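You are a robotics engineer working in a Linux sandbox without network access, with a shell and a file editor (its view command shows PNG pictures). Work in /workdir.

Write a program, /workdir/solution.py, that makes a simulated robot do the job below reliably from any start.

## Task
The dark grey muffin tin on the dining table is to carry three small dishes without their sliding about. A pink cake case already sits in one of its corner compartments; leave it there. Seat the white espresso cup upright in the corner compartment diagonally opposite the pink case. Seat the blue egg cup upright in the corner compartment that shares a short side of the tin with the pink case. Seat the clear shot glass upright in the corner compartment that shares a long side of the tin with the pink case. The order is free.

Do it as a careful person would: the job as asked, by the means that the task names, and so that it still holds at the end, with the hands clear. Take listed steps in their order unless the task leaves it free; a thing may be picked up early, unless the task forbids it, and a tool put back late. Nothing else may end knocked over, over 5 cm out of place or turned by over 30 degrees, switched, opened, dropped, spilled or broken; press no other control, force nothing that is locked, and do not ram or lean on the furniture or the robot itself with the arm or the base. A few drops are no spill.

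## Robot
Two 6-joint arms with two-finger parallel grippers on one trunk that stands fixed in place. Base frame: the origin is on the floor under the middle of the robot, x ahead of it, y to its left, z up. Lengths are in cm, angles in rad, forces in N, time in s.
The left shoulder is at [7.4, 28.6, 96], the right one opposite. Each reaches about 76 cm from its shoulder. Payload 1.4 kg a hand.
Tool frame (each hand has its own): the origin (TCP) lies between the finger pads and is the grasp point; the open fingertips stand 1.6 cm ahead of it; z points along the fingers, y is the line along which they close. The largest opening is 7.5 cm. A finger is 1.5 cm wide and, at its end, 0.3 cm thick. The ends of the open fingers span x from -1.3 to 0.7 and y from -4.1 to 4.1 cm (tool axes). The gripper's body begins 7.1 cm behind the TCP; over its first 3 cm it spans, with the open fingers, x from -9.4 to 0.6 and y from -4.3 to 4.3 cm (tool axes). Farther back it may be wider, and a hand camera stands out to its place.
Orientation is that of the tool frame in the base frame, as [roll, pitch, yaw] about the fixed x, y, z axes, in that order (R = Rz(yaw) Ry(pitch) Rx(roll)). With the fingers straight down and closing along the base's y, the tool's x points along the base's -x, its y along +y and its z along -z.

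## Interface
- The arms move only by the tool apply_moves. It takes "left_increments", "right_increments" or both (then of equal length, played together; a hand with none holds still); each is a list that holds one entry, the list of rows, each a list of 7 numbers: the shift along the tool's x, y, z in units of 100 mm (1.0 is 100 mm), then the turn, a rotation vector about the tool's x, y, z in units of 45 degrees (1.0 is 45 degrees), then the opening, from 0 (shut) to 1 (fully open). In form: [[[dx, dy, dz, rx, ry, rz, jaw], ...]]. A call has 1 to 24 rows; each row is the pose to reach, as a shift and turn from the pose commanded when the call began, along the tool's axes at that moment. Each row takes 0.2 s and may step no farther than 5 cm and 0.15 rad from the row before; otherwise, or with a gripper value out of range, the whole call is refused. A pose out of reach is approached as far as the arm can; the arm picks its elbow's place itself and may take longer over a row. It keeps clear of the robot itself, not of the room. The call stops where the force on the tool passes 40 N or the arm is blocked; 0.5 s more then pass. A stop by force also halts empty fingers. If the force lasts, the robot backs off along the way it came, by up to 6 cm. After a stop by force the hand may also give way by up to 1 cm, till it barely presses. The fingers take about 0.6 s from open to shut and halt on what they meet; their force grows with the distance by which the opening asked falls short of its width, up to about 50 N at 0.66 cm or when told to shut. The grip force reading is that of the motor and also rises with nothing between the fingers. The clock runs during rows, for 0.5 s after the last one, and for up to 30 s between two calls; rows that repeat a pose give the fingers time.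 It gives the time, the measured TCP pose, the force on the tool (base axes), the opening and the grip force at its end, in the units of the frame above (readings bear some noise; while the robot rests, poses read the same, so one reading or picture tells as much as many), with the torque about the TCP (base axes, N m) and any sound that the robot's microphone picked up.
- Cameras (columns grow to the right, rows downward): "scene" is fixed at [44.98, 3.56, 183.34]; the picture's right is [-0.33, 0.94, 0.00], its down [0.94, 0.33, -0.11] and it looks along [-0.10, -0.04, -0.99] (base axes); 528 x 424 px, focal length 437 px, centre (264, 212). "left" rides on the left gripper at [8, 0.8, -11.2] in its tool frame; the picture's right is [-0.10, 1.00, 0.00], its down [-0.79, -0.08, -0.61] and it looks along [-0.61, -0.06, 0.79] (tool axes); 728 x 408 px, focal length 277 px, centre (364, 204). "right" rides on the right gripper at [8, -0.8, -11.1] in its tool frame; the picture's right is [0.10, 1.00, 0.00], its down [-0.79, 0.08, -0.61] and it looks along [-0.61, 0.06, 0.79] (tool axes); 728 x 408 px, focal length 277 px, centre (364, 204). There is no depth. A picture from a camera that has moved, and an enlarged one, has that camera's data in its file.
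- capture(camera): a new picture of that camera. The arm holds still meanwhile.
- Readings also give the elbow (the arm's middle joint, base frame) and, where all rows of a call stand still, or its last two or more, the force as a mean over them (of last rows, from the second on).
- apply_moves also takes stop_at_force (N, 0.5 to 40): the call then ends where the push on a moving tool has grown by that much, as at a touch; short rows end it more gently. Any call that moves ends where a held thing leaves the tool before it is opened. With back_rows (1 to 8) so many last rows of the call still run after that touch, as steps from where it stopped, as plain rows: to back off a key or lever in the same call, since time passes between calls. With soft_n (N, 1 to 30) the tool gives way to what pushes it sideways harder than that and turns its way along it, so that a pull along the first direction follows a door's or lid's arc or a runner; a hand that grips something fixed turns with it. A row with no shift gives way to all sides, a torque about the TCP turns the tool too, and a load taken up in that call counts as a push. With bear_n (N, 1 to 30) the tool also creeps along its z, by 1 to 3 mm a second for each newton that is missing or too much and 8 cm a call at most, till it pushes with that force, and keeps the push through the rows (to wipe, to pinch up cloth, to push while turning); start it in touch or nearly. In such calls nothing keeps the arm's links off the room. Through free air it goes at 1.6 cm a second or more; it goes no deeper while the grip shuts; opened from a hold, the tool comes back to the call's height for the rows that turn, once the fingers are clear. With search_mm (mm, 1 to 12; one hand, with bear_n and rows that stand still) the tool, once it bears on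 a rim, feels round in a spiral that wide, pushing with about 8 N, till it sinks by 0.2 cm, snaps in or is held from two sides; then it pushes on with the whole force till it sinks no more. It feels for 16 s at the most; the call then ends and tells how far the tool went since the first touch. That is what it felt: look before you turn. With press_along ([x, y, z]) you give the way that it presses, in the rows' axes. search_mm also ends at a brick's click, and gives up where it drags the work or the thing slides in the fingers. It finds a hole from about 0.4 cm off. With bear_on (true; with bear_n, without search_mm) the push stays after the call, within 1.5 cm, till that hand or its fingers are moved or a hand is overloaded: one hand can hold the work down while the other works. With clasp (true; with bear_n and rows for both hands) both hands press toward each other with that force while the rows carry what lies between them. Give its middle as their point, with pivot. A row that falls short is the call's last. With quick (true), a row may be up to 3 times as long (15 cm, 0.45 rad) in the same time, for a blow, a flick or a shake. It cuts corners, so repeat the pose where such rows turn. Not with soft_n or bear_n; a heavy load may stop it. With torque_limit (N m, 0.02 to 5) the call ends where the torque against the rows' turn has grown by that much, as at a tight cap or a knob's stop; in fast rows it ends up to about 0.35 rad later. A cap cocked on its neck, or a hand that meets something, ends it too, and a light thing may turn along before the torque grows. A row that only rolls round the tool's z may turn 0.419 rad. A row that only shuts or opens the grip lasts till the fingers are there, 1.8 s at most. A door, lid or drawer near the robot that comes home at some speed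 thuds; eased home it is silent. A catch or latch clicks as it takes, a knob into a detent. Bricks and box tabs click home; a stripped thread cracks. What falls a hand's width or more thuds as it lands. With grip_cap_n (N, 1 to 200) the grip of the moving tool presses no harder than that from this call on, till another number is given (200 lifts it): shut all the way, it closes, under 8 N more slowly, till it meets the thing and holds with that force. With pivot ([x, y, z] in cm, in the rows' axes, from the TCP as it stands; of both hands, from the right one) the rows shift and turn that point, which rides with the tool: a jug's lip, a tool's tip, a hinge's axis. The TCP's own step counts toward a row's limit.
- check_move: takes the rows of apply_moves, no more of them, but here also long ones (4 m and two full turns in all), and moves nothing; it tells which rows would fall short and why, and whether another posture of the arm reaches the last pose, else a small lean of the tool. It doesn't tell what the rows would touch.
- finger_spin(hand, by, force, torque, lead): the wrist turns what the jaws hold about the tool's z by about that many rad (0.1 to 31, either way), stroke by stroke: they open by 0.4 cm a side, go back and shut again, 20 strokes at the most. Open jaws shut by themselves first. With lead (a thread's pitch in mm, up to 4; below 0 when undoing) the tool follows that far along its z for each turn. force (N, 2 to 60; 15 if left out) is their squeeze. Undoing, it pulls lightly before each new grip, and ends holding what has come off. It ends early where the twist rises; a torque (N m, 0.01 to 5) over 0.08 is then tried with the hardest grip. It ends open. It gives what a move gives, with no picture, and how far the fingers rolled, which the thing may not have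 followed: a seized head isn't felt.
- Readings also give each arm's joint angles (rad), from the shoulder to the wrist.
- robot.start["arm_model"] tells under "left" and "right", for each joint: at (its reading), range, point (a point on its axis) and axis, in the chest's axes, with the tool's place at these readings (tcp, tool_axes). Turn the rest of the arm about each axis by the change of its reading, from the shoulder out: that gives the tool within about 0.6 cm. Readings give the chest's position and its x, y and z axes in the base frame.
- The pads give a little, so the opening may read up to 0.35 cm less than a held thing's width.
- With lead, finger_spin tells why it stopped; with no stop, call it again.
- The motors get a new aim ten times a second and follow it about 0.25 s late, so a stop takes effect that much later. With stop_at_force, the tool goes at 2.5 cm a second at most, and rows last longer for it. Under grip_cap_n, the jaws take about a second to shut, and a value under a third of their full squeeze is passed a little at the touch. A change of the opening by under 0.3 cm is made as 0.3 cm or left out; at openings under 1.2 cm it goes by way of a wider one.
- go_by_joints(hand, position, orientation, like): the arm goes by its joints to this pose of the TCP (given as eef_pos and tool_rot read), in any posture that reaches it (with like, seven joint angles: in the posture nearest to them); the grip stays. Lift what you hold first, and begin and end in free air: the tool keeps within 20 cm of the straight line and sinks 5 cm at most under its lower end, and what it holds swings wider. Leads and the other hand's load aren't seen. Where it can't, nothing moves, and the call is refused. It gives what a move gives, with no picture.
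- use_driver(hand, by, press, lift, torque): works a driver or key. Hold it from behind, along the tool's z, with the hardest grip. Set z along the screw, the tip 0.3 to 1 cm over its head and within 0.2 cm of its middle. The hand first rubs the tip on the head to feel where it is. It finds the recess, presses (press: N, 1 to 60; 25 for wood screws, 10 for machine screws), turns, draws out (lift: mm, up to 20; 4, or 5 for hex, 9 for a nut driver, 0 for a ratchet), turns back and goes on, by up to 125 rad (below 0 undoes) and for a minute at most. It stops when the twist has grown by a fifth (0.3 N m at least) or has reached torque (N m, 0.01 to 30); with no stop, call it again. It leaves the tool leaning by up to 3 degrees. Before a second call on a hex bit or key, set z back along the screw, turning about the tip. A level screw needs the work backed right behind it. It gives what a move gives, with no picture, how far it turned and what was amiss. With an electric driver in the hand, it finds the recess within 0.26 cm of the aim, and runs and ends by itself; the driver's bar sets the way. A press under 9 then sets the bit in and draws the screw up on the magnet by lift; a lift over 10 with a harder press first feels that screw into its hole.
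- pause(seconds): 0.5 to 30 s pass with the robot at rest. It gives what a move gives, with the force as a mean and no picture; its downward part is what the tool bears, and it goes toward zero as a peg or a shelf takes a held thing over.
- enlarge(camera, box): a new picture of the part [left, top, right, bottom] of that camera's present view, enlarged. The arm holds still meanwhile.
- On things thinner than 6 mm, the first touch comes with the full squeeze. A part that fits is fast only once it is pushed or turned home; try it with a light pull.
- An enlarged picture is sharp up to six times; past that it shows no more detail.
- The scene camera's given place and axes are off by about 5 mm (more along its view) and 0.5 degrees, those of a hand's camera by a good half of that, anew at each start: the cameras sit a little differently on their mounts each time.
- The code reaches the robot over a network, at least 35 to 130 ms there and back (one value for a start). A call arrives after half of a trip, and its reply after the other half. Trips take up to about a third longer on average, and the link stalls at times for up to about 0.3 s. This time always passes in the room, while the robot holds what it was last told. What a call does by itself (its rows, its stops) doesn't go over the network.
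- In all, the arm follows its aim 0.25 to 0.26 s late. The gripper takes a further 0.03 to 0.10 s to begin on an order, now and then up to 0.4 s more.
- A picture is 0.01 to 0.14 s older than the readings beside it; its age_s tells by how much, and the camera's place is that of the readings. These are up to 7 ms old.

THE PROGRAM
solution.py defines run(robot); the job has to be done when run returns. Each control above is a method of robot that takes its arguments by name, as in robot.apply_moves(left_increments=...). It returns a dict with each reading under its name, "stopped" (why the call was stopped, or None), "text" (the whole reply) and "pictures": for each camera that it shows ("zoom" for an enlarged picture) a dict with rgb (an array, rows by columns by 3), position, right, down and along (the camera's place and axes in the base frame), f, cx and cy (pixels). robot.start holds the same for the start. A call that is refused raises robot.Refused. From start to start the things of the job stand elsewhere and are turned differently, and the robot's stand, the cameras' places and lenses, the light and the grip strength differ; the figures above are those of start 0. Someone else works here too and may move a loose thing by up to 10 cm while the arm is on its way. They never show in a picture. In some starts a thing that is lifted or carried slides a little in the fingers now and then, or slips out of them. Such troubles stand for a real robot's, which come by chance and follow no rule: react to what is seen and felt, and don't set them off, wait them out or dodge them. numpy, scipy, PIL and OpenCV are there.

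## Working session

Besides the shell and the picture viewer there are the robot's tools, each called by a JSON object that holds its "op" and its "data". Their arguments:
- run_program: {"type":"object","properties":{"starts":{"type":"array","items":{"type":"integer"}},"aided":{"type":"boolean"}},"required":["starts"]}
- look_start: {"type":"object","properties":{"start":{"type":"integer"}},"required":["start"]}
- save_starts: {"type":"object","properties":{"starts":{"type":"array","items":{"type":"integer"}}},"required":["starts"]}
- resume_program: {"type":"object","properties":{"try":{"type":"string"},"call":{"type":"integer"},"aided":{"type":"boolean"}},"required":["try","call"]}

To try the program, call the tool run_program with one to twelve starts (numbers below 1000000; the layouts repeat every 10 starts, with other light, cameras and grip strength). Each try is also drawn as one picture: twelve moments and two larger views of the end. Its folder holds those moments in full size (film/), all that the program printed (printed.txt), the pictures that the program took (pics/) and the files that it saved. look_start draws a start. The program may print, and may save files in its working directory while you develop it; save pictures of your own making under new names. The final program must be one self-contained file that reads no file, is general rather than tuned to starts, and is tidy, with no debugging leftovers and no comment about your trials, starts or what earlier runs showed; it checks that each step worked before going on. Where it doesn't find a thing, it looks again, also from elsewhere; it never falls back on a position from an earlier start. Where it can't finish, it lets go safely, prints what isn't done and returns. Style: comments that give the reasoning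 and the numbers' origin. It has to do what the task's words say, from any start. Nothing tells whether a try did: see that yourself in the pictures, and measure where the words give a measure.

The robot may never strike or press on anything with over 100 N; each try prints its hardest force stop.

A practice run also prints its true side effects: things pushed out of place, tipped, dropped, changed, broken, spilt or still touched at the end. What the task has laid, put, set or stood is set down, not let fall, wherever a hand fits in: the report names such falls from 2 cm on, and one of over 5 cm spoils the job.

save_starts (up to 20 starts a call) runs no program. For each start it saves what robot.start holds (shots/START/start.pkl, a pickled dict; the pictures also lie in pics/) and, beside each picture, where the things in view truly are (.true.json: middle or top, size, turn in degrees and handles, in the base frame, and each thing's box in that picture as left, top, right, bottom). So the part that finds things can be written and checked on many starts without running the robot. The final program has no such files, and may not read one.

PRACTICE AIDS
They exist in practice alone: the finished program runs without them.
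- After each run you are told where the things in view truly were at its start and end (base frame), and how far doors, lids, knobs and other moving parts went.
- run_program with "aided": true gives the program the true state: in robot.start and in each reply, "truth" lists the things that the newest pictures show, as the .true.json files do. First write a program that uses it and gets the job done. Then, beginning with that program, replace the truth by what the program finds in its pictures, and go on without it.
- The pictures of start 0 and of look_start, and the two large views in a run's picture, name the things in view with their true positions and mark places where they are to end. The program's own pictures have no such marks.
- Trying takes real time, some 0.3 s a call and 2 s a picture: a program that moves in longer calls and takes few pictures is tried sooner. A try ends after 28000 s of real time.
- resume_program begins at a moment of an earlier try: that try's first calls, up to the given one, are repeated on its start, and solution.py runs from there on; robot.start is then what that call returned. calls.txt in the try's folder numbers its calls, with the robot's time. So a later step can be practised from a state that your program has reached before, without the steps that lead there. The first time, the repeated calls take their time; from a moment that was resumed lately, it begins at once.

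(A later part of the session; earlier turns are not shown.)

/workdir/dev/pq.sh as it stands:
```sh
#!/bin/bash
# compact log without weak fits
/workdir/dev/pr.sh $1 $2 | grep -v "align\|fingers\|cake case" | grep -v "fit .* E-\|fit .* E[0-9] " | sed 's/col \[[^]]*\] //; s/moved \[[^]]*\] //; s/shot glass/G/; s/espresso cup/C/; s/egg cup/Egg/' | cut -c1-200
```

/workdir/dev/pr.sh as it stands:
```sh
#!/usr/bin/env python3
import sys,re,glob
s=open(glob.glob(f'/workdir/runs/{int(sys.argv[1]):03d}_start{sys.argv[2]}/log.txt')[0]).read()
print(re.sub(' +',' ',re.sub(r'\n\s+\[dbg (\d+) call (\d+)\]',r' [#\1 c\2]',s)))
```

```bash
cd /workdir; dev/pq.sh 16 4 > /tmp/l; grep -n "TROUBLE\|ADVANCE\|SURVEY" /tmp/l | head -60 | tr '\n' ';' | cut -c1-1500; echo; n=$(grep -n "ADVANCE G" /tmp/l | sed -n 2p | cut -d: -f1); sed -n "$((n-12)),$((n+135))p" /tmp/l | grep -v "^ held\|TRUTH muffin"
```

```text
7:SURVEY tin [43.91 -5.81 79.35] [-0.001 1. 0. ];11:ADVANCE C;19:TROUBLE the C is not where it was;22:SURVEY tin [43.92 -5.82 79.35] [-0.001 1. 0. ];29:ADVANCE G;53:TROUBLE SCEN let go;58:SURVEY tin [43.92 -5.83 79.35] [-0.001 1. 0. ];63:ADVANCE Egg;91:TROUBLE SCEN let go;95:SURVEY tin [43.92 -5.82 79.35] [-0.001 1. 0. ];103:ADVANCE C;131:TROUBLE SCEN let go;136:SURVEY tin [43.92 -5.83 79.35] [-0.001 1. 0. ];147:ADVANCE G;194:SURVEY tin [43.92 -5.82 79.35] [-0. 1. 0.];201:ADVANCE G;254:TROUBLE the tin is not where it was;258:SURVEY tin [43.92 -5.82 79.35] [-0. 1. 0.];264:ADVANCE Egg;315:SURVEY tin [43.93 -5.84 79.35] [0. 1. 0.];319:ADVANCE C;378:TROUBLE the C is not where it was;382:SURVEY tin [44.1 -5.77 79.35] [-0.018 1. 0. ];388:ADVANCE G;431:TROUBLE the hand does not settle on its place;436:SURVEY tin [44.11 -5.77 79.35] [-0.018 1. 0. ];444:ADVANCE C;455:SURVEY tin [44.11 -5.77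 79.35] [-0.018 1. 0. ];461:ADVANCE G;481:TROUBLE the G is not to be found;483:SURVEY tin [44.11 -5.77 79.35] [-0.018 1. 0. ];490:ADVANCE G;509:TROUBLE the G is not to be found;511:SURVEY tin [44.11 -5.77 79.35] [-0.018 1. 0. ];516:ADVANCE G;536:TROUBLE the G is not to be found;538:SURVEY tin [44.11 -5.77 79.35] [-0.018 1. 0. ];

 move right [ 23.4 -50.7 98. ] miss [-0.1 0.14 0.15] gap 7.5
SURVEY tin [43.92 -5.83 79.35] [-0.001 1. 0. ]
 fit Egg E61 0.90 n111 at [49.57 26.89 78.57] tilt 0 hd 140 [#62 c135]
 fit G E35 0.69 n102 at [ 35.5 -29.79 77.89] tilt 87 hd 80 [#64 c137]
 changes 0.009088836 [([34.0, -31.0], 25.3), ([29.0, -62.0], 18.0), ([49.0, 30.0], 15.0), ([31.0, 53.0], 14.5), ([43.0, -32.0], 14.5), ([24.0, -62.0], 13.0), ([34.0, -62.0], 12.3), ([26.0, 53.0], 12.0
 fit C E11 0.56 n50 at [30.54 55.47 78.88] tilt 84 hd 26 [#65 c141]
 fit C E65 0.84 n133 at [ 44.65 -34.16 79.02] tilt 86 hd 112 [#66 c142]
 fit C E65 0.84 n132 at [ 44.64 -34.16 79.03] tilt 86 hd 112 [#67 c142]
 fit C E18 0.57 n82 at [ 44.79 -34.49 78.55] tilt 164 hd 112 [#68 c142]
 changes 0.009038903 [([34.0, -31.0], 25.4), ([29.0, -62.0], 18.1), ([49.0, 30.0], 15.0), ([31.0, 53.0], 14.6), ([24.0, -62.0], 13.1), ([34.0, -62.0], 12.3), ([26.0, 53.0], 12.0), ([32.0, 58.0], 11.7)
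 fit G E36 0.71 n100 at [ 35.51 -29.86 77.71] tilt 86 hd 80 [#69 c143]
 fit G E12 0.53 n68 at [31.03 54.77 77.89] tilt 86 hd 28 [#70 c146]
ADVANCE G
 move right [ 33.6 -29.8 88.9] miss [-0.01 -0.04 -0.05] gap 7.5
 fit G E30 0.82 n64 at [ 35.49 -29.74 77.95] tilt 85 hd 80 [#73 c150]
 fit G E30 0.82 n64 at [ 35.49 -29.74 77.94] tilt 85 hd 80 [#74 c150]
 fit G E25 0.73 n66 at [ 36.39 -29.53 76.74] tilt 88 hd 79 [#75 c150]
 PLAN stage 2 cost 105.9 goal [ 50. -45.2 78. ] tilt 85 right grip [-1.6 0. 0.2] pitch 85 z [-0. -0. -1.] y [-0.99 0.17 -0. ] gap 6.1
 move right [ 35.7 -28.6 84.4] miss [ 0.23 -0.07 0.13] gap 7.5
 fit G E34 0.84 n71 at [ 35.31 -30.1 78.35] tilt 87 hd 81 [#76 c154]
 grip error [-0.4 -0.37 -5.81]
 move right [ 35.5 -29. 81.7] miss [ 0.01 0.04 -0.06] gap 6.03
 fit G E27 0.73 n73 at [ 35.29 -30.09 78.28] tilt 87 hd 81 [#77 c157]
 grip error [-0.03 0.03 -3.01]
 move right [ 35.5 -29. 78.6] miss [-0.06 -0.16 0.03] gap 6.03
 fit G E30 0.79 n69 at [ 35.32 -29.89 78.2 ] tilt 87 hd 80 [#78 c160]
 grip error [ 0.36 0.05 -0.09]
 move right [ 35.5 -28.8 78.5] miss [ 0.3 -0.04 -0.02] gap 6.03
 move right [ 35.5 -28.8 78.5] miss [-0.12 0.01 0.07] gap 6.03
 fit G E27 0.74 n70 at [ 35.31 -29.73 78.28] tilt 87 hd 81 [#79 c164]
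 grip error [0.16 0.11 0.01]
 TRUTH G [35.3, -28.9, 77.9] tilt 85 c165
 gap 4.44
 PLAN stage 2 cost 105.1 goal [ 50. -45.2 78. ] tilt 85 right grip [-1.8 0. 0.1] pitch 85 z [-0. -0. -1.] y [-0.87 0.5 -0. ] gap 6.1
 TRUTH G [35.2, -28.9, 85.2] tilt 85 c166
 move right [ 35.2 -28.8 86.1] miss [-0.13 -0.05 -0.15] gap 4.44
 fit G E21 0.77 n49 at [ 0.82 -0.1 0.55] tilt 94 hd 178 [#80 c168]
 PLAN stage 2 cost 105.0 goal [ 50. -45.2 78. ] tilt 85 right grip [-1.9 0. 0.3] pitch 86 z [ 0.01 0.01 -1. ] y [-0.85 0.53 0. ] gap 6.1
 TRUTH G [50.2, -43.9, 85.5] tilt 83 c169
 move right [ 50.4 -44.5 86.2] miss [-0.02 0.11 -0.04] gap 4.44
 fit G E14 0.63 n49 at [ 0.96 -0.13 0.44] tilt 93 hd 177 [#82 c171]
 fit G E15 0.65 n49 at [ 0.91 -0.12 0.6 ] tilt 93 hd 177 [#83 c171]
 TRUTH G [49.6, -44.2, 78.9] tilt 85 c172
 move right [ 50.4 -44.5 79.6] miss [-0.02 0.13 0.19] gap 4.44
 fit G E20 0.75 n50 at [ 0.83 -0.11 0.54] tilt 95 hd 178 [#85 c174]
 TRUTH G [49.8, -44.3, 78.0] tilt 86 c175
 move right [ 50.3 -44.4 78. ] miss [ 0.08 -0.04 0.56] gap 4.44
 fit G E15 0.66 n48 at [ 0.92 -0.09 0.55] tilt 93 hd 178 [#87 c177]
 down [-0.08 0.12 -0.09]
 TRUTH G [50.0, -44.4, 78.0] tilt 86 c178
 TRUTH G [50.0, -44.3, 77.9] tilt 85 c179
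 move right [ 50.3 -44.4 84.5] miss [-0.12 0.13 -0.3 ] gap 6.03
 fit G E28 0.75 n71 at [ 50.1 -45.25 77.98] tilt 85 hd 61 [#90 c183]
 move right [ 50.3 -44.3 93.3] miss [0.2 0.03 0.03] gap 7.5
 move right [ 23.4 -50.7 98. ] miss [ 0.11 -0.21 0.02] gap 7.5
SURVEY tin [43.92 -5.82 79.35] [-0. 1. 0.]
 fit Egg E59 0.90 n109 at [49.58 26.89 78.53] tilt 0 hd 131 [#91 c187]
 fit C E71 0.90 n130 at [ 44.63 -34.13 79.1 ] tilt 86 hd 112 [#92 c188]
 fit G E24 0.59 n98 at [ 50.08 -45.27 77.94] tilt 87 hd 60 [#93 c189]
 changes 0.011751905 [([33.0, -31.0], 17.5), ([31.0, 53.0], 12.1), ([28.0, -62.0], 12.1), ([49.0, 30.0], 11.5), ([50.0, -44.0], 10.3), ([26.0, 53.0], 10.1), ([33.0, 59.0], 9.8), ([45.0, -28.0], 8.8), 
 fit G E10 0.50 n67 at [30.95 54.78 77.72] tilt 86 hd 29 [#94 c191]
 fit G E28 0.65 n96 at [ 50.08 -45.3 77.89] tilt 87 hd 60 [#95 c194]
ADVANCE G
 move right [ 48.2 -44.6 93.3] miss [ 0.07 -0.18 -0.1 ] gap 7.5
 move right [ 48.2 -44.6 88.9] miss [-0.02 0.05 -0.32] gap 7.5
 fit G E31 0.82 n65 at [ 51.08 -45.43 77.76] tilt 84 hd 61 [#101 c202]
 fit G E30 0.82 n65 at [ 51.08 -45.43 77.76] tilt 84 hd 61 [#102 c202]
 fit G E20 0.65 n66 at [ 51.14 -45.11 77.99] tilt 77 hd 66 [#103 c202]
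 fit G E29 0.78 n67 at [ 51.44 -45.46 77.33] tilt 86 hd 59 [#104 c202]
 PLAN stage 2 cost 8.5 goal [ 50. -45.8 78. ] tilt 85 right grip [-1.5 0. 0.1] pitch 65 z [-0.17 -0.3 -0.94] y [-0.87 0.49 -0. ] gap 6.1
 move right [ 48.2 -44.5 93.3] miss [ 0.02 0.04 -0.16] gap 7.5
 move right [ 52.7 -42.5 93.3] miss [ 0.12 -0.03 -0.14] gap 7.5
 move right [ 52.7 -42.5 84.5] miss [ 0.3 -0.08 0.4 ] gap 7.5
 fit G E31 0.82 n66 at [ 49.92 -45.25 77.93] tilt 85 hd 60 [#106 c208]
 grip error [-0.33 -1.19 -6.17]
 move right [ 51.1 -43.2 81.6] miss [-0.16 -0.01 -0.26] gap 6.0
 fit G E30 0.81 n65 at [ 49.91 -45.12 77.39] tilt 86 hd 61 [#107 c211]
 grip error [ 0.29 0.06 -3.24]
 move right [ 50.6 -44. 78.2] miss [ 0.11 -0.2 0.08] gap 6.0
 fit G E17 0.62 n62 at [ 49.94 -45.17 77.57] tilt 87 hd 61 [#108 c214]
 grip error [ 0.09 -0.13 0.06]
 TRUTH G [50.1, -44.4, 77.9] tilt 85 c215
 gap 4.44
 PLAN stage 0 cost 3.8 goal [ 35.6 -17.8 79.2] tilt 0 right grip [-1.5 0. -0.2] pitch 61 z [ 0.62 0.62 -0.49] y [-0.71 0.71 0. ] gap 6.0
 TRUTH G [49.9, -44.4, 83.7] tilt 85 c216
 move right [ 50.7 -44.2 84.5] miss [-0.11 0.16 -0.43] gap 4.44
 TRUTH G [50.0, -44.4, 83.7] tilt 85 c217
 fit G E21 0.81 n45 at [0.87 0.09 1.21] tilt 114 hd -179 [#109 c218]
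 PLAN stage 0 cost 4.0 goal [ 35.6 -17.8 79.2] tilt 0 right grip [-1.6 0. -0.1] pitch 62 z [ 0.62 0.62 -0.47] y [-0.72 0.7 -0.02] gap 5.9
 TRUTH G [49.4, -30.7, 84.1] tilt 48 c219
 TRUTH G [35.2, -17.7, 83.5] tilt 6 c220
 move right [ 35.2 -18.3 85.3] miss [-0.08 -0.02 -0.14] gap 4.44
 fit G E13 0.68 n39 at [0.8 0.12 1.29] tilt 117 hd -178 [#111 c222]
 fit G E14 0.69 n41 at [1.24 0.09 0.88] tilt 116 hd -178 [#112 c222]
 TRUTH G [49.7, -30.2, 84.5] tilt 46 c224
 TRUTH G [51.3, -44.4, 83.4] tilt 84 c225
 move right [ 51.7 -44.3 83.8] miss [ 0.13 0.08 -0.02] gap 4.44
 fit G E17 0.71 n46 at [ 0.74 -0.01 1.39] tilt 117 hd -179 [#114 c227]
 TRUTH G [51.2, -44.5, 79.6] tilt 84 c228
 move right [ 51.7 -44.4 80.1] miss [ 0.14 0.21 -0.12] gap 4.44
 fit G E14 0.66 n45 at [0.9 0.06 1.23] tilt 113 hd -179 [#115 c230]
 fit G E14 0.67 n44 at [0.91 0.06 1.24] tilt 112 hd -179 [#116 c230]
 TRUTH G [51.1, -44.7, 78.2] tilt 84 c231
 move right [ 51.7 -44.4 78.5] miss [0.06 0.06 0.1 ] gap 4.44
 fit G E11 0.62 n43 at [0.86 0.06 1.25] tilt 115 hd -179 [#117 c233]
 fit G E15 0.66 n48 at [ 0.36 -0.01 1.74] tilt 114 hd -179 [#118 c233]
 down [ 0.06 0.11 -0.62]
 TRUTH G [51.1, -44.7, 78.0] tilt 84 c234
 TRUTH G [51.0, -44.7, 77.9] tilt 85 c235
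 move right [ 52.5 -42.5 83.9] miss [ 0.14 -0.02 0.44] gap 6.06
TROUBLE the tin is not where it was
 move right [ 53.6 -40.8 90.1] miss [ 0.23 -0.07 0.16] gap 7.44
 move right [ 53.9 -40.8 93.7] miss [ 0.48 -0. 0.96] gap 7.44
 move right [ 23.4 -50.7 98. ] miss [-0.06 0.04 -0.12] gap 7.44
SURVEY tin [43.92 -5.82 79.35] [-0. 1. 0.]
 fit Egg E61 0.90 n111 at [49.57 26.89 78.59] tilt 0 hd 129 [#119 c242]
 fit C E69 0.88 n129 at [ 44.63 -34.13 79.08] tilt 86 hd 112 [#120 c243]
 fit G E24 0.59 n99 at [ 51.24 -45.89 77.24] tilt 85 hd 60 [#121 c244]
 changes 0.011804736 [([33.0, -31.0], 17.5), ([29.0, -62.0], 12.9), ([31.0, 53.0], 12.1), ([49.0, 30.0], 11.4), ([32.0, 58.0], 10.1), ([51.0, -44.0], 10.0), ([26.0, 53.0], 9.9), ([24.0, -62.0], 9.2), 
 fit G E27 0.64 n92 at [ 51.1 -45.62 77.85] tilt 87 hd 58 [#122 c249]
ADVANCE Egg
 move left [47.7 27. 89.2] miss [ 0.2 0.1 -0.01] gap 7.5
 fit Egg E70 0.93 n122 at [49.67 26.95 78.33] tilt 0 hd 28 [#129 c256]
 PLAN stage 0 cost 0.7 goal [52.2 6.2 78.8] tilt 0 left grip [-0.1 0. -0.1] pitch 20 z [ 0.24 -0.24 -0.94] y [0.71 0.71 0. ] gap 6.0
 move left [48.2 28.5 89.1] miss [ 0.04 0.06 -0.1 ] gap 7.5
 move left [48.2 28.5 86.3] miss [ 0.1 0.06 -0.02] gap 7.5
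 fit Egg E62 0.88 n117 at [49.61 27.3 78.51] tilt 0 hd 51 [#131 c261]
 grip error [ 0.03 -0.16 -5.71]
 move left [48.8 28.1 83.6] miss [-0. -0. 0.06] gap 6.0
 fit Egg E56 0.84 n113 at [49.56 27.09 78.37] tilt 0 hd 54 [#133 c264]
 grip error [ 0.14 0.09 -3.13]
 move left [49.5 27.2 80.7] miss [0.19 0.08 0.06] gap 6.0
 fit Egg E55 0.82 n117 at [49.5 27.22 78.43] tilt 0 hd 28 [#135 c267]
 grip error [-0.03 0.12 -0.04]
 TRUTH Egg [49.9, 27.9, 78.4] tilt 0 c268
 gap 4.44
 PLAN stage 0 cost 0.3 goal [52.2 6.2 78.8] tilt 0 left grip [-0.1 0. -0. ] pitch 20 z [ 0.29 -0.17 -0.94] y [0.5 0.87 0. ] gap 6.0
 TRUTH Egg [49.5, 27.8, 82.8] tilt 1 c269
 move left [49.7 27.4 85.6] miss [-0.31 -0.05 -0.39] gap 4.44
```

```bash
cd /workdir; wc -l dev/parts/*; cat dev/parts/10_head* dev/parts/20_vision*
```

```text
  141 dev/parts/10_head.py
  364 dev/parts/20_vision.py
  183 dev/parts/30_scene.py
   96 dev/parts/35_room.py
  283 dev/parts/40_arm.py
  182 dev/parts/45_plan.py
  367 dev/parts/50_job.py
   66 dev/parts/90_debug.py
 1682 total
"""Seat an espresso cup, a shot glass and an egg cup in three corners of a muffin tin.

The overhead camera tells roughly where things are. The arms' readings are off by degrees and
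by up to a centimetre, so all fine work is steered by the hand's camera: known shapes are fitted
to the edges in its pictures. The fingertips tell where that camera sits on the hand, the tin's
compartments tell how the hand lies in the room, and a dish's outline tells where the dish is.

The job goes in rounds: survey the table, then move one dish one step nearer to its seat. So a
dish that has been moved or has slipped is simply found anew, and one that has fallen over is
stood up on the table first.

Lengths are in cm, angles in rad, and places in the base frame unless said otherwise.
"""
import copy
from collections import Counter
from contextlib import suppress
from dataclasses import dataclass

import cv2
import numpy as np
from scipy.ndimage import map_coordinates
from scipy.spatial.transform import Rotation

UP = np.array([0.0, 0.0, 1.0])
DEG = np.pi / 180

# The furniture and the tin. The compartments ("wells") are measured in hand camera pictures.
TABLE_Z = 76.0
TIN_TOP_Z = TABLE_Z + 3.35
TIN_FLOOR_Z = TABLE_Z + 0.45
TIN_HALF = np.array([17.5, 13.25])      # half of the long and of the short side
WELL_PITCH = np.array([8.0, 8.3])       # along the long and the short side
WELL_RADIUS, WELL_FLOOR_RADIUS = 3.49, 2.5
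WELLS = [(i, j) for i in (-1.5, -0.5, 0.5, 1.5) for j in (-1, 0, 1)]    # in pitches


@dataclass(frozen=True)
class Dish:
    """A dish as a solid of revolution, measured in enlarged pictures."""
    name: str
    profile: tuple      # (radius, height) from the foot up to the rim
    bore: float         # inner radius of the rim
    well: tuple         # the compartment that it belongs in
    perch: float = 0.0  # how far above that compartment's floor its taper holds the dish
    floor: tuple = ()   # (radius, height) of its inner floor, if that has a sharp edge

    @property
    def radius(self):
        return self.profile[-1][0]

    @property
    def height(self):
        return self.profile[-1][1]


# The tin's axes are chosen to point at the pink case, so it is always in well (1.5, 1). The
# other corner of its short side is then (1.5, -1), and that of its long side (-1.5, 1).
CASE = Dish("cake case", ((2.4, 0), (3.2, 3.0)), 3.1, (1.5, 1), 0.15)
CUP = Dish("espresso cup", ((1.8, 0), (2.8, 1.5), (3.08, 5.5)), 2.78, (-1.5, -1), 0.65, (1.53, 0.3))
GLASS = Dish("shot glass", ((1.7, 0), (2.28, 5.5)), 2.05, (-1.5, 1))
EGG_CUP = Dish("egg cup", ((1.98, 0), (1.88, 0.4), (0.75, 1.2), (0.9, 1.45), (2.0, 2.6),
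                           (2.27, 4.8)), 2.01, (1.5, -1))
LYING_TILT = 85 * DEG       # all three taper by 4 to 6 degrees

# Outline of one fully open finger as its camera sees it (tool frame): along the outer side to
# the tip and back along the inner side. Mean of fits to pictures with many camera mounts.
FINGER_OUTLINE = np.array([(0.75, 5.19, -3.3), (0.70, 4.41, -1.31), (0.52, 4.03, 1.67),
                           (0.53, 3.75, 1.52), (-0.52, 3.75, 1.53), (-1.97, 3.75, -0.11)])
FINGERTIP = np.array([0.0, 0.0, 1.55])      # between the ends of the pads (tool frame)
FULL_GAP = 7.5


class Trouble(Exception):
    """A step did not work; the table has to be looked at afresh."""


def turn(rotvec):
    return Rotation.from_rotvec(rotvec).as_matrix()


def rotvec_of(matrix):
    return Rotation.from_matrix(matrix).as_rotvec()


def inverted(matrix):
    return np.swapaxes(matrix, -1, -2)


def rotated(matrix, v):
    return (matrix @ v[..., None])[..., 0]


def norm(v):
    return np.linalg.norm(v, axis=-1)


def unit(v):
    return v / (norm(v)[..., None] + 1e-12)


def heading(angle):
    return np.stack([np.cos(angle), np.sin(angle), np.zeros_like(angle)], -1)


def angle_between(a, b):
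    return np.arccos(np.clip((a * b).sum(-1), -1, 1))


def turn_onto(a, b):
    """The smallest rotation that takes one direction to another."""
    return turn(unit(np.cross(a, b)) * angle_between(a, b))


def axes_along(z):
    """Three axes at right angles, as columns, of which the last is given."""
    x = unit(np.cross(z, (0, 1, 0) if abs(z[2]) > 0.99 else UP))
    return np.stack([x, np.cross(z, x), z], 1)


def at_height(xy, z):
    return np.concatenate([xy[..., :2], np.full(xy.shape[:-1] + (1,), float(z))], -1)


def grid(xs, ys):
    return np.stack(np.meshgrid(xs, ys, indexing="ij"), -1)


def corner_distance(a, b):
    """Signed distance from a body, given the signed distances from two faces at right angles."""
    return np.hypot(np.maximum(a, 0), np.maximum(b, 0)) + np.minimum(np.maximum(a, b), 0)


def spaced(points, order, apart, count):
    """Up to `count` indices from `order`, skipping points within `apart` of an earlier one."""
    chosen = []
    while len(order) and len(chosen) < count:
        chosen.append(order[0])
        order = order[norm(points[order] - points[order[0]]) > apart]
    return chosen


# ------------------------------------------------------------------ pictures and edge fitting

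class View:
    """A picture with its camera's place and axes (columns: right, down, along)."""

    def __init__(self, picture):
        self.rgb = picture["rgb"]
        self.place = np.array(picture["position"], float)
        axes = np.array([picture["right"], picture["down"], picture["along"]], float).T
        self.axes = Rotation.from_matrix(axes).as_matrix()
        self.f = picture["f"]
        self.centre = np.array([picture["cx"], picture["cy"]]) - 0.5    # pixel middles count
        self.size = np.array(self.rgb.shape[1::-1])
        # In logarithms an edge is as strong in dim light as in bright; the 15 damps dark grain.
        self.log = cv2.GaussianBlur(np.log(self.rgb.astype(np.float32) + 15), (0, 0), 0.9)
        self.free = np.zeros(self.rgb.shape[:2], np.uint8)      # where edges may be trusted
        self.free[3:-3, 3:-3] = 1
        self._fields = {}

    def project(self, points):
        d = (points - self.place) @ self.axes
        return d[..., :2] / np.maximum(d[..., 2:], 1e-3) * self.f + self.centre

    def scale(self, point):
        """Pixels per cm at a point."""
        return self.f / ((point - self.place) @ self.axes[:, 2])

    def hide(self, points, margin):
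        """Blank out what a convex body with these points covers, and a margin in pixels."""
        hull = cv2.convexHull(np.clip(self.project(points), -5000, 5000).astype(np.int32))
        cv2.fillConvexPoly(self.free, hull, 0)
        cv2.polylines(self.free, [hull], True, 0, 2 * margin + 1)
        self._fields = {}

    def hide_line(self, points, width):
        """Blank out a closed line, `width` cm wide."""
        pixels = np.rint(np.clip(self.project(points), -5000, 5000)).astype(np.int32)
        thickness = np.clip(width * self.scale(points.mean(0)), 2, 20)
        cv2.polylines(self.free, [pixels], True, 0, int(thickness))
        self._fields = {}

    def copy(self):
        """The same picture, to blank out other parts of it."""
        other = copy.copy(self)
        other.free = self.free.copy()
        return other

    def pick(self, image, pixels):
        at = np.clip(np.rint(pixels), 0, self.size - 1).astype(np.intp)
        return image[at[..., 1], at[..., 0]]

    def shows(self, points):
        return self.pick(self.free, self.project(points)) > 0

    def colour(self, points):
        """Logarithms of red, green and blue at these points."""
        return self.pick(self.log, self.project(points))

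    def normals(self, points, tangents):
        along = self.project(points + 0.01 * tangents) - self.project(points)
        return unit(along[..., ::-1] * (1, -1))

    def field(self, blur):
        """Thinned edges as doubled-angle vectors, spread by `blur` pixels.

        Doubling the angle makes light-to-dark and dark-to-light alike, and lets grain and
        texture cancel out. Faint edges count nearly as much as strong ones: a white cup on a
        light table must not lose against the tin beside it.
        """
        if not self._fields:
            gx, gy = (cv2.Sobel(self.log, -1, *order) / 8 for order in ((1, 0), (0, 1)))
            cos2, sin2 = (gx * gx - gy * gy).mean(2), (2 * gx * gy).mean(2)
            power = np.hypot(cos2, sin2)
            angle = np.arctan2(sin2, cos2) / 2
            dx, dy = (np.int16(2e4 * np.sqrt(power) * f(angle)) for f in (np.cos, np.sin))
            thin = cv2.Canny(dx, dy, 60, 120, L2gradient=True) > 0
            weight = thin * self.free / (power + 0.008 ** 2)    # half weight at 0.8 % a pixel
            self._fields[0] = np.dstack([cos2 * weight, sin2 * weight]).astype(np.float32)
        if blur not in self._fields:
            spread = cv2.GaussianBlur(self._fields[0], (0, 0), blur) * (2.5 * blur)
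            self._fields[blur] = spread / np.maximum(np.linalg.norm(spread, axis=2), 1)[..., None]
        return self._fields[blur]

    def support(self, points, normals, blur):
        """For each point, about 1 if an edge with that normal runs through it, else about 0."""
        seen = self.pick(self.field(blur), self.project(points))
        nx, ny = normals[..., 0], normals[..., 1]
        return seen[..., 0] * (nx * nx - ny * ny) + seen[..., 1] * (2 * nx * ny)

    def edge_offsets(self, pixels, normals, reach):
        """How far along its normal each pixel is from an edge, and that edge's contrast."""
        steps = np.arange(-reach - 1, reach + 1.01, 0.5)
        side = normals[:, ::-1] * (1, -1)
        at = (pixels[:, None, None] + steps[:, None, None] * normals[:, None, None]
              + np.array([-1.5, 0, 1.5])[:, None] * side[:, None, None])
        cut = np.stack([map_coordinates(self.log[..., c], [at[..., 1], at[..., 0]], order=1,
                                        mode="nearest").mean(2) for c in range(3)], -1)
        slope = np.sqrt(((cut[:, 2:] - cut[:, :-2]) ** 2).mean(2))
        before, here, after = slope[:, :-2], slope[:, 1:-1], slope[:, 2:]
        steps = steps[2:-2]
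        merit = ((here >= before) & (here > after)) * np.sqrt(here) * np.exp(-(steps / reach) ** 2)
        row, best = np.arange(len(pixels)), merit.argmax(1)
        a, b, c = before[row, best], here[row, best], after[row, best]
        vertex = np.clip((a - c) / (2 * (a - 2 * b + c) - 1e-9), -0.5, 0.5)
        return steps[best] + 0.5 * vertex, b * (merit[row, best] > 0)


@dataclass
class Fit:
    """A rigid motion about a pivot that brings a contour onto the edges of a picture."""
    pivot: np.ndarray
    motion: np.ndarray          # rotation vector, then shift
    score: float = 0.0          # share of the visible contour that lies on an edge
    count: int = 0              # visible contour points

    @property
    def rotation(self):
        return turn(self.motion[:3])

    def apply(self, points):
        return (points - self.pivot) @ self.rotation.T + self.pivot + self.motion[3:]

    def undo(self, points):
        return (points - self.pivot - self.motion[3:]) @ self.rotation + self.pivot


def fit_contour(view, contour, pivot, spread, blurs=(5, 3, 3, 2, 2, 1.3, 1.3), tries=4000):
    """Find the motion that lays a body's contour on the picture's edges.

    contour(eye) gives points and tangents of the unmoved body as seen from `eye`. spread holds
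    the standard deviations expected of the six numbers of the motion. A random search that
    narrows down on its best guesses comes first, as nearest-edge steps alone would catch on
    the wrong one of two close edges.
    """
    spread = np.array(spread, float)
    rng = np.random.default_rng(0)
    fit = Fit(np.array(pivot, float), np.zeros(6))
    guesses = rng.normal(size=(tries, 6)) * spread
    for blur in blurs:
        points, tangents = contour(fit.undo(view.place))
        normals = view.normals(fit.apply(points), tangents @ fit.rotation.T)
        count = max(view.shows(fit.apply(points)).sum(), 20)
        moved = (points - pivot) @ turn(guesses[:, :3]).transpose(0, 2, 1)
        moved += pivot + guesses[:, None, 3:]
        merit = view.support(moved, normals, blur).sum(1) / count
        merit -= 0.004 * ((guesses / spread) ** 2).sum(1)
        best = guesses[np.argsort(-merit)[:30]]
        fit.motion = best[0]
        # Breed from the best, with steps as wide and as slanted as they lie apart.
        a, b, c = (best[rng.integers(len(best), size=600)] for _ in range(3))
        guesses = np.vstack([best, a + 0.6 * (b - c) + 0.02 * spread * rng.normal(size=(600, 6))])
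    return refine_contour(view, contour, fit, spread)


def refine_contour(view, contour, fit, spread):
    """Pull a fit onto the nearest edges, to a fraction of a pixel, and score it."""
    for reach in (3, 2.5, 2, 2, 2, 2):
        points, tangents = contour(fit.undo(view.place))
        shown = view.shows(fit.apply(points))
        points, tangents = points[shown], tangents[shown] @ fit.rotation.T
        if len(points) < 12:
            return Fit(fit.pivot, fit.motion)
        pixels = view.project(fit.apply(points))
        normals = view.normals(fit.apply(points), tangents)
        offset, contrast = view.edge_offsets(pixels, normals, reach)
        nudged = [view.project(Fit(fit.pivot, fit.motion + 1e-4 * e).apply(points))
                  for e in np.eye(6)]
        slopes = np.stack([((p - pixels) * normals).sum(1) / 1e-4 for p in nudged], 1)
        # Faint and far edges count less. Neighbours err alike, so each is worth only 1 pixel.
        weight = contrast ** 2 / (contrast ** 2 + 0.01 ** 2) / (1 + (3 * offset / reach) ** 2)
        fit.motion = fit.motion + np.linalg.solve(
            slopes.T @ (weight[:, None] * slopes) + np.diag(spread ** -2.0),
            slopes.T @ (weight * offset) - fit.motion / spread ** 2)
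    fit.score = float(view.support(fit.apply(points), normals, 1.3).mean())
    fit.count = len(points)
    return fit


# ------------------------------------------------------------------------------------ shapes

def ring(radius, count):
    """Points and tangents of a level circle round the origin."""
    angles = np.arange(count) * 2 * np.pi / count
    return radius * heading(angles), heading(angles + np.pi / 2)


def segment(a, b, count):
    share = (np.arange(count)[:, None] + 0.5) / count
    return a + share * (b - a), np.tile(unit(b - a), (count, 1))


def joined(parts):
    return tuple(np.concatenate(column) for column in zip(*parts))


def finger_contour(_eye):
    return joined(segment(a * side, b * side, count)
                  for side in ((1, 1, 1), (1, -1, 1))
                  for a, b, count in zip(FINGER_OUTLINE, FINGER_OUTLINE[1:], (6, 10, 2, 8, 8)))


@dataclass(eq=False)
class Tin:
    centre: np.ndarray          # of its top
    axes: np.ndarray            # rows: along the long and the short side, toward the pink case

    def well(self, index):
        return self.centre + (WELL_PITCH * index) @ self.axes

    def seat(self, dish):
        return Pose.standing(dish, self.well(dish.well), TIN_FLOOR_Z + dish.perch)

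    def corners(self):
        return self.centre + (TIN_HALF * [(1, 1), (1, -1), (-1, -1), (-1, 1)]) @ self.axes

    def rims(self, wells):
        points, tangents = ring(WELL_RADIUS, 28)
        return joined((points + self.well(index), tangents) for index in wells)

    def outline(self):
        """The four sides, less the rounded corners."""
        corners = self.corners()
        return joined(segment(a + 2.6 * unit(b - a), b - 2.6 * unit(b - a), 20)
                      for a, b in zip(corners, np.roll(corners, 1, 0)))

    def distance(self, points):
        """How far points are outside the tin, seen from above; below 0 inside."""
        beyond = np.abs((points - self.centre) @ self.axes.T) - TIN_HALF
        return corner_distance(beyond[..., 0], beyond[..., 1])

    def off_well(self, points):
        """How far points are from the middle of the nearest well, seen from above."""
        steps = (points - self.centre) @ self.axes.T / WELL_PITCH + CASE.well
        return norm((steps - np.clip(np.rint(steps), 0, (3, 2))) * WELL_PITCH)

    def clearance(self, points):
        """Distance from the tin, taken as a block with twelve holes."""
        z = points[..., 2]
        radius = np.interp(z, (TIN_FLOOR_Z, TIN_TOP_Z), (WELL_FLOOR_RADIUS, WELL_RADIUS), left=0)
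        aside = np.maximum(self.distance(points), radius - self.off_well(points))
        return corner_distance(aside, z - TIN_TOP_Z)

    def hides(self, points, eye):
        """Whether the tin's top lies between the eye and these points."""
        share = (TIN_TOP_Z - points[:, 2:]) / (eye[2] - points[:, 2:])
        crossing = points + share * (eye - points)
        return ((points[:, 2] < TIN_TOP_Z) & (eye[2] > TIN_TOP_Z) & (self.distance(crossing) < 0)
                & (self.off_well(crossing) > WELL_RADIUS))


@dataclass(eq=False)
class Pose:
    """Where a dish is: the middle of its rim, and its axis from the foot to the rim."""
    dish: Dish
    rim: np.ndarray
    axis: np.ndarray

    @classmethod
    def around(cls, dish, middle, axis):
        return cls(dish, middle + dish.height / 2 * axis, axis)

    @classmethod
    def standing(cls, dish, place, floor=TABLE_Z):
        return cls(dish, at_height(place, floor + dish.height), UP)

    @property
    def foot(self):
        return self.rim - self.dish.height * self.axis

    @property
    def middle(self):
        return self.rim - self.dish.height / 2 * self.axis

    @property
    def tilt(self):
        return angle_between(self.axis, UP)

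    @property
    def bottom(self):
        """Height of the lowest point."""
        return min(self.foot[2] + h * self.axis[2] - r * np.sin(self.tilt)
                   for r, h in self.dish.profile)

    def frame(self):
        return axes_along(self.axis)

    def moved(self, fit):
        return Pose(self.dish, fit.apply(self.rim), fit.rotation @ self.axis)

    def shifted(self, shift):
        return Pose(self.dish, self.rim + shift, self.axis)

    def on_table(self):
        return self.shifted((TABLE_Z - self.bottom) * UP)

    def in_hand(self, tcp, axes):
        """This pose in the tool frame."""
        return Pose(self.dish, (self.rim - tcp) @ axes, self.axis @ axes)

    def in_room(self, tcp, axes):
        """This pose, which is given in the tool frame, in the base frame."""
        return Pose(self.dish, axes @ self.rim + tcp, axes @ self.axis)

    def centred(self):
        """This pose, which is given in the tool frame, as shut fingers leave it."""
        return Pose(self.dish, self.rim * (1, 0, 1), unit(self.axis * (1, 0, 1)))

    def hull(self):
        """Points all over the outside."""
        radii, heights = np.array(self.dish.profile).T
        points = [ring(np.interp(h, heights, radii), 16)[0] + h * UP
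                  for h in np.linspace(0, self.dish.height, 8)]
        return np.concatenate(points) @ self.frame().T + self.foot

    def clearance(self, points):
        """Distance from the dish, taken as a solid cylinder."""
        height = (points - self.middle) @ self.axis
        aside = norm(points - self.middle - height[..., None] * self.axis)
        return corner_distance(aside - self.dish.radius, np.abs(height) - self.dish.height / 2)

    def contour(self, eye):
        """The rim's two circles and the silhouette, as far as they are seen from `eye`."""
        frame = self.frame()
        eye = (eye - self.foot) @ frame
        radii, heights = np.array(self.dish.profile).T
        flare = np.diff(radii) / np.diff(heights)
        # Each band of the wall is a cone. It faces the eye where the eye's offset along the
        # radius exceeds the radius that the cone would have at the eye's height.
        at_eye = radii[:-1] + flare * (eye[2] - heights[:-1])
        outward, tangents = ring(1.0, 120)
        facing = np.vstack([np.full(120, eye[2] < 0), outward @ eye > at_eye[:, None],
                            np.full(120, eye[2] > heights[-1])])
        parts = []
        for k, (r, h) in enumerate(self.dish.profile):
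            edge = facing[k] != facing[k + 1] if k < len(flare) else facing[k] | facing[k + 1]
            parts.append((r * outward[edge] + h * UP, tangents[edge]))
        for k in np.flatnonzero(np.abs(at_eye) < norm(eye[:2])):
            count = int(np.ceil(7 * (heights[k + 1] - heights[k])))
            for side in (-1, 1):
                out = heading(np.arctan2(eye[1], eye[0])
                              + side * np.arccos(at_eye[k] / norm(eye[:2])))
                parts.append(segment(radii[k] * out + heights[k] * UP,
                                     radii[k + 1] * out + heights[k + 1] * UP, count))
        points, along = joined(parts)
        ray = points[:, None] + np.linspace(0.3, 7, 16)[:, None] * unit(eye - points)[:, None]
        wall = np.interp(ray[..., 2], heights, radii, left=0, right=0)
        clear = (norm(ray[..., :2]) > wall - 0.03).all(1)
        parts = [(points[clear], along[clear])]
        if eye[2] > heights[-1]:
            parts.append((self.dish.bore * outward + heights[-1] * UP, tangents))
            if self.dish.floor:
                r, h = self.dish.floor
                points = r * outward + h * UP
                mouth = points + (heights[-1] - h) / (eye[2] - h) * (eye - points)
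                clear = norm(mouth[:, :2]) < self.dish.bore
                parts.append((points[clear], tangents[clear]))
        points, along = joined(parts)
        # Keep one point to each 3 mm square of the view, so that no edge is counted twice.
        sight = points - eye
        flat = norm(sight).mean() * unit(sight) @ axes_along(unit(sight.mean(0)))[:, :2]
        keep = np.unique(np.floor(flat / 0.3) @ (1, 1000), return_index=True)[1]
        return points[keep] @ frame.T + self.foot, along[keep] @ frame.T
```

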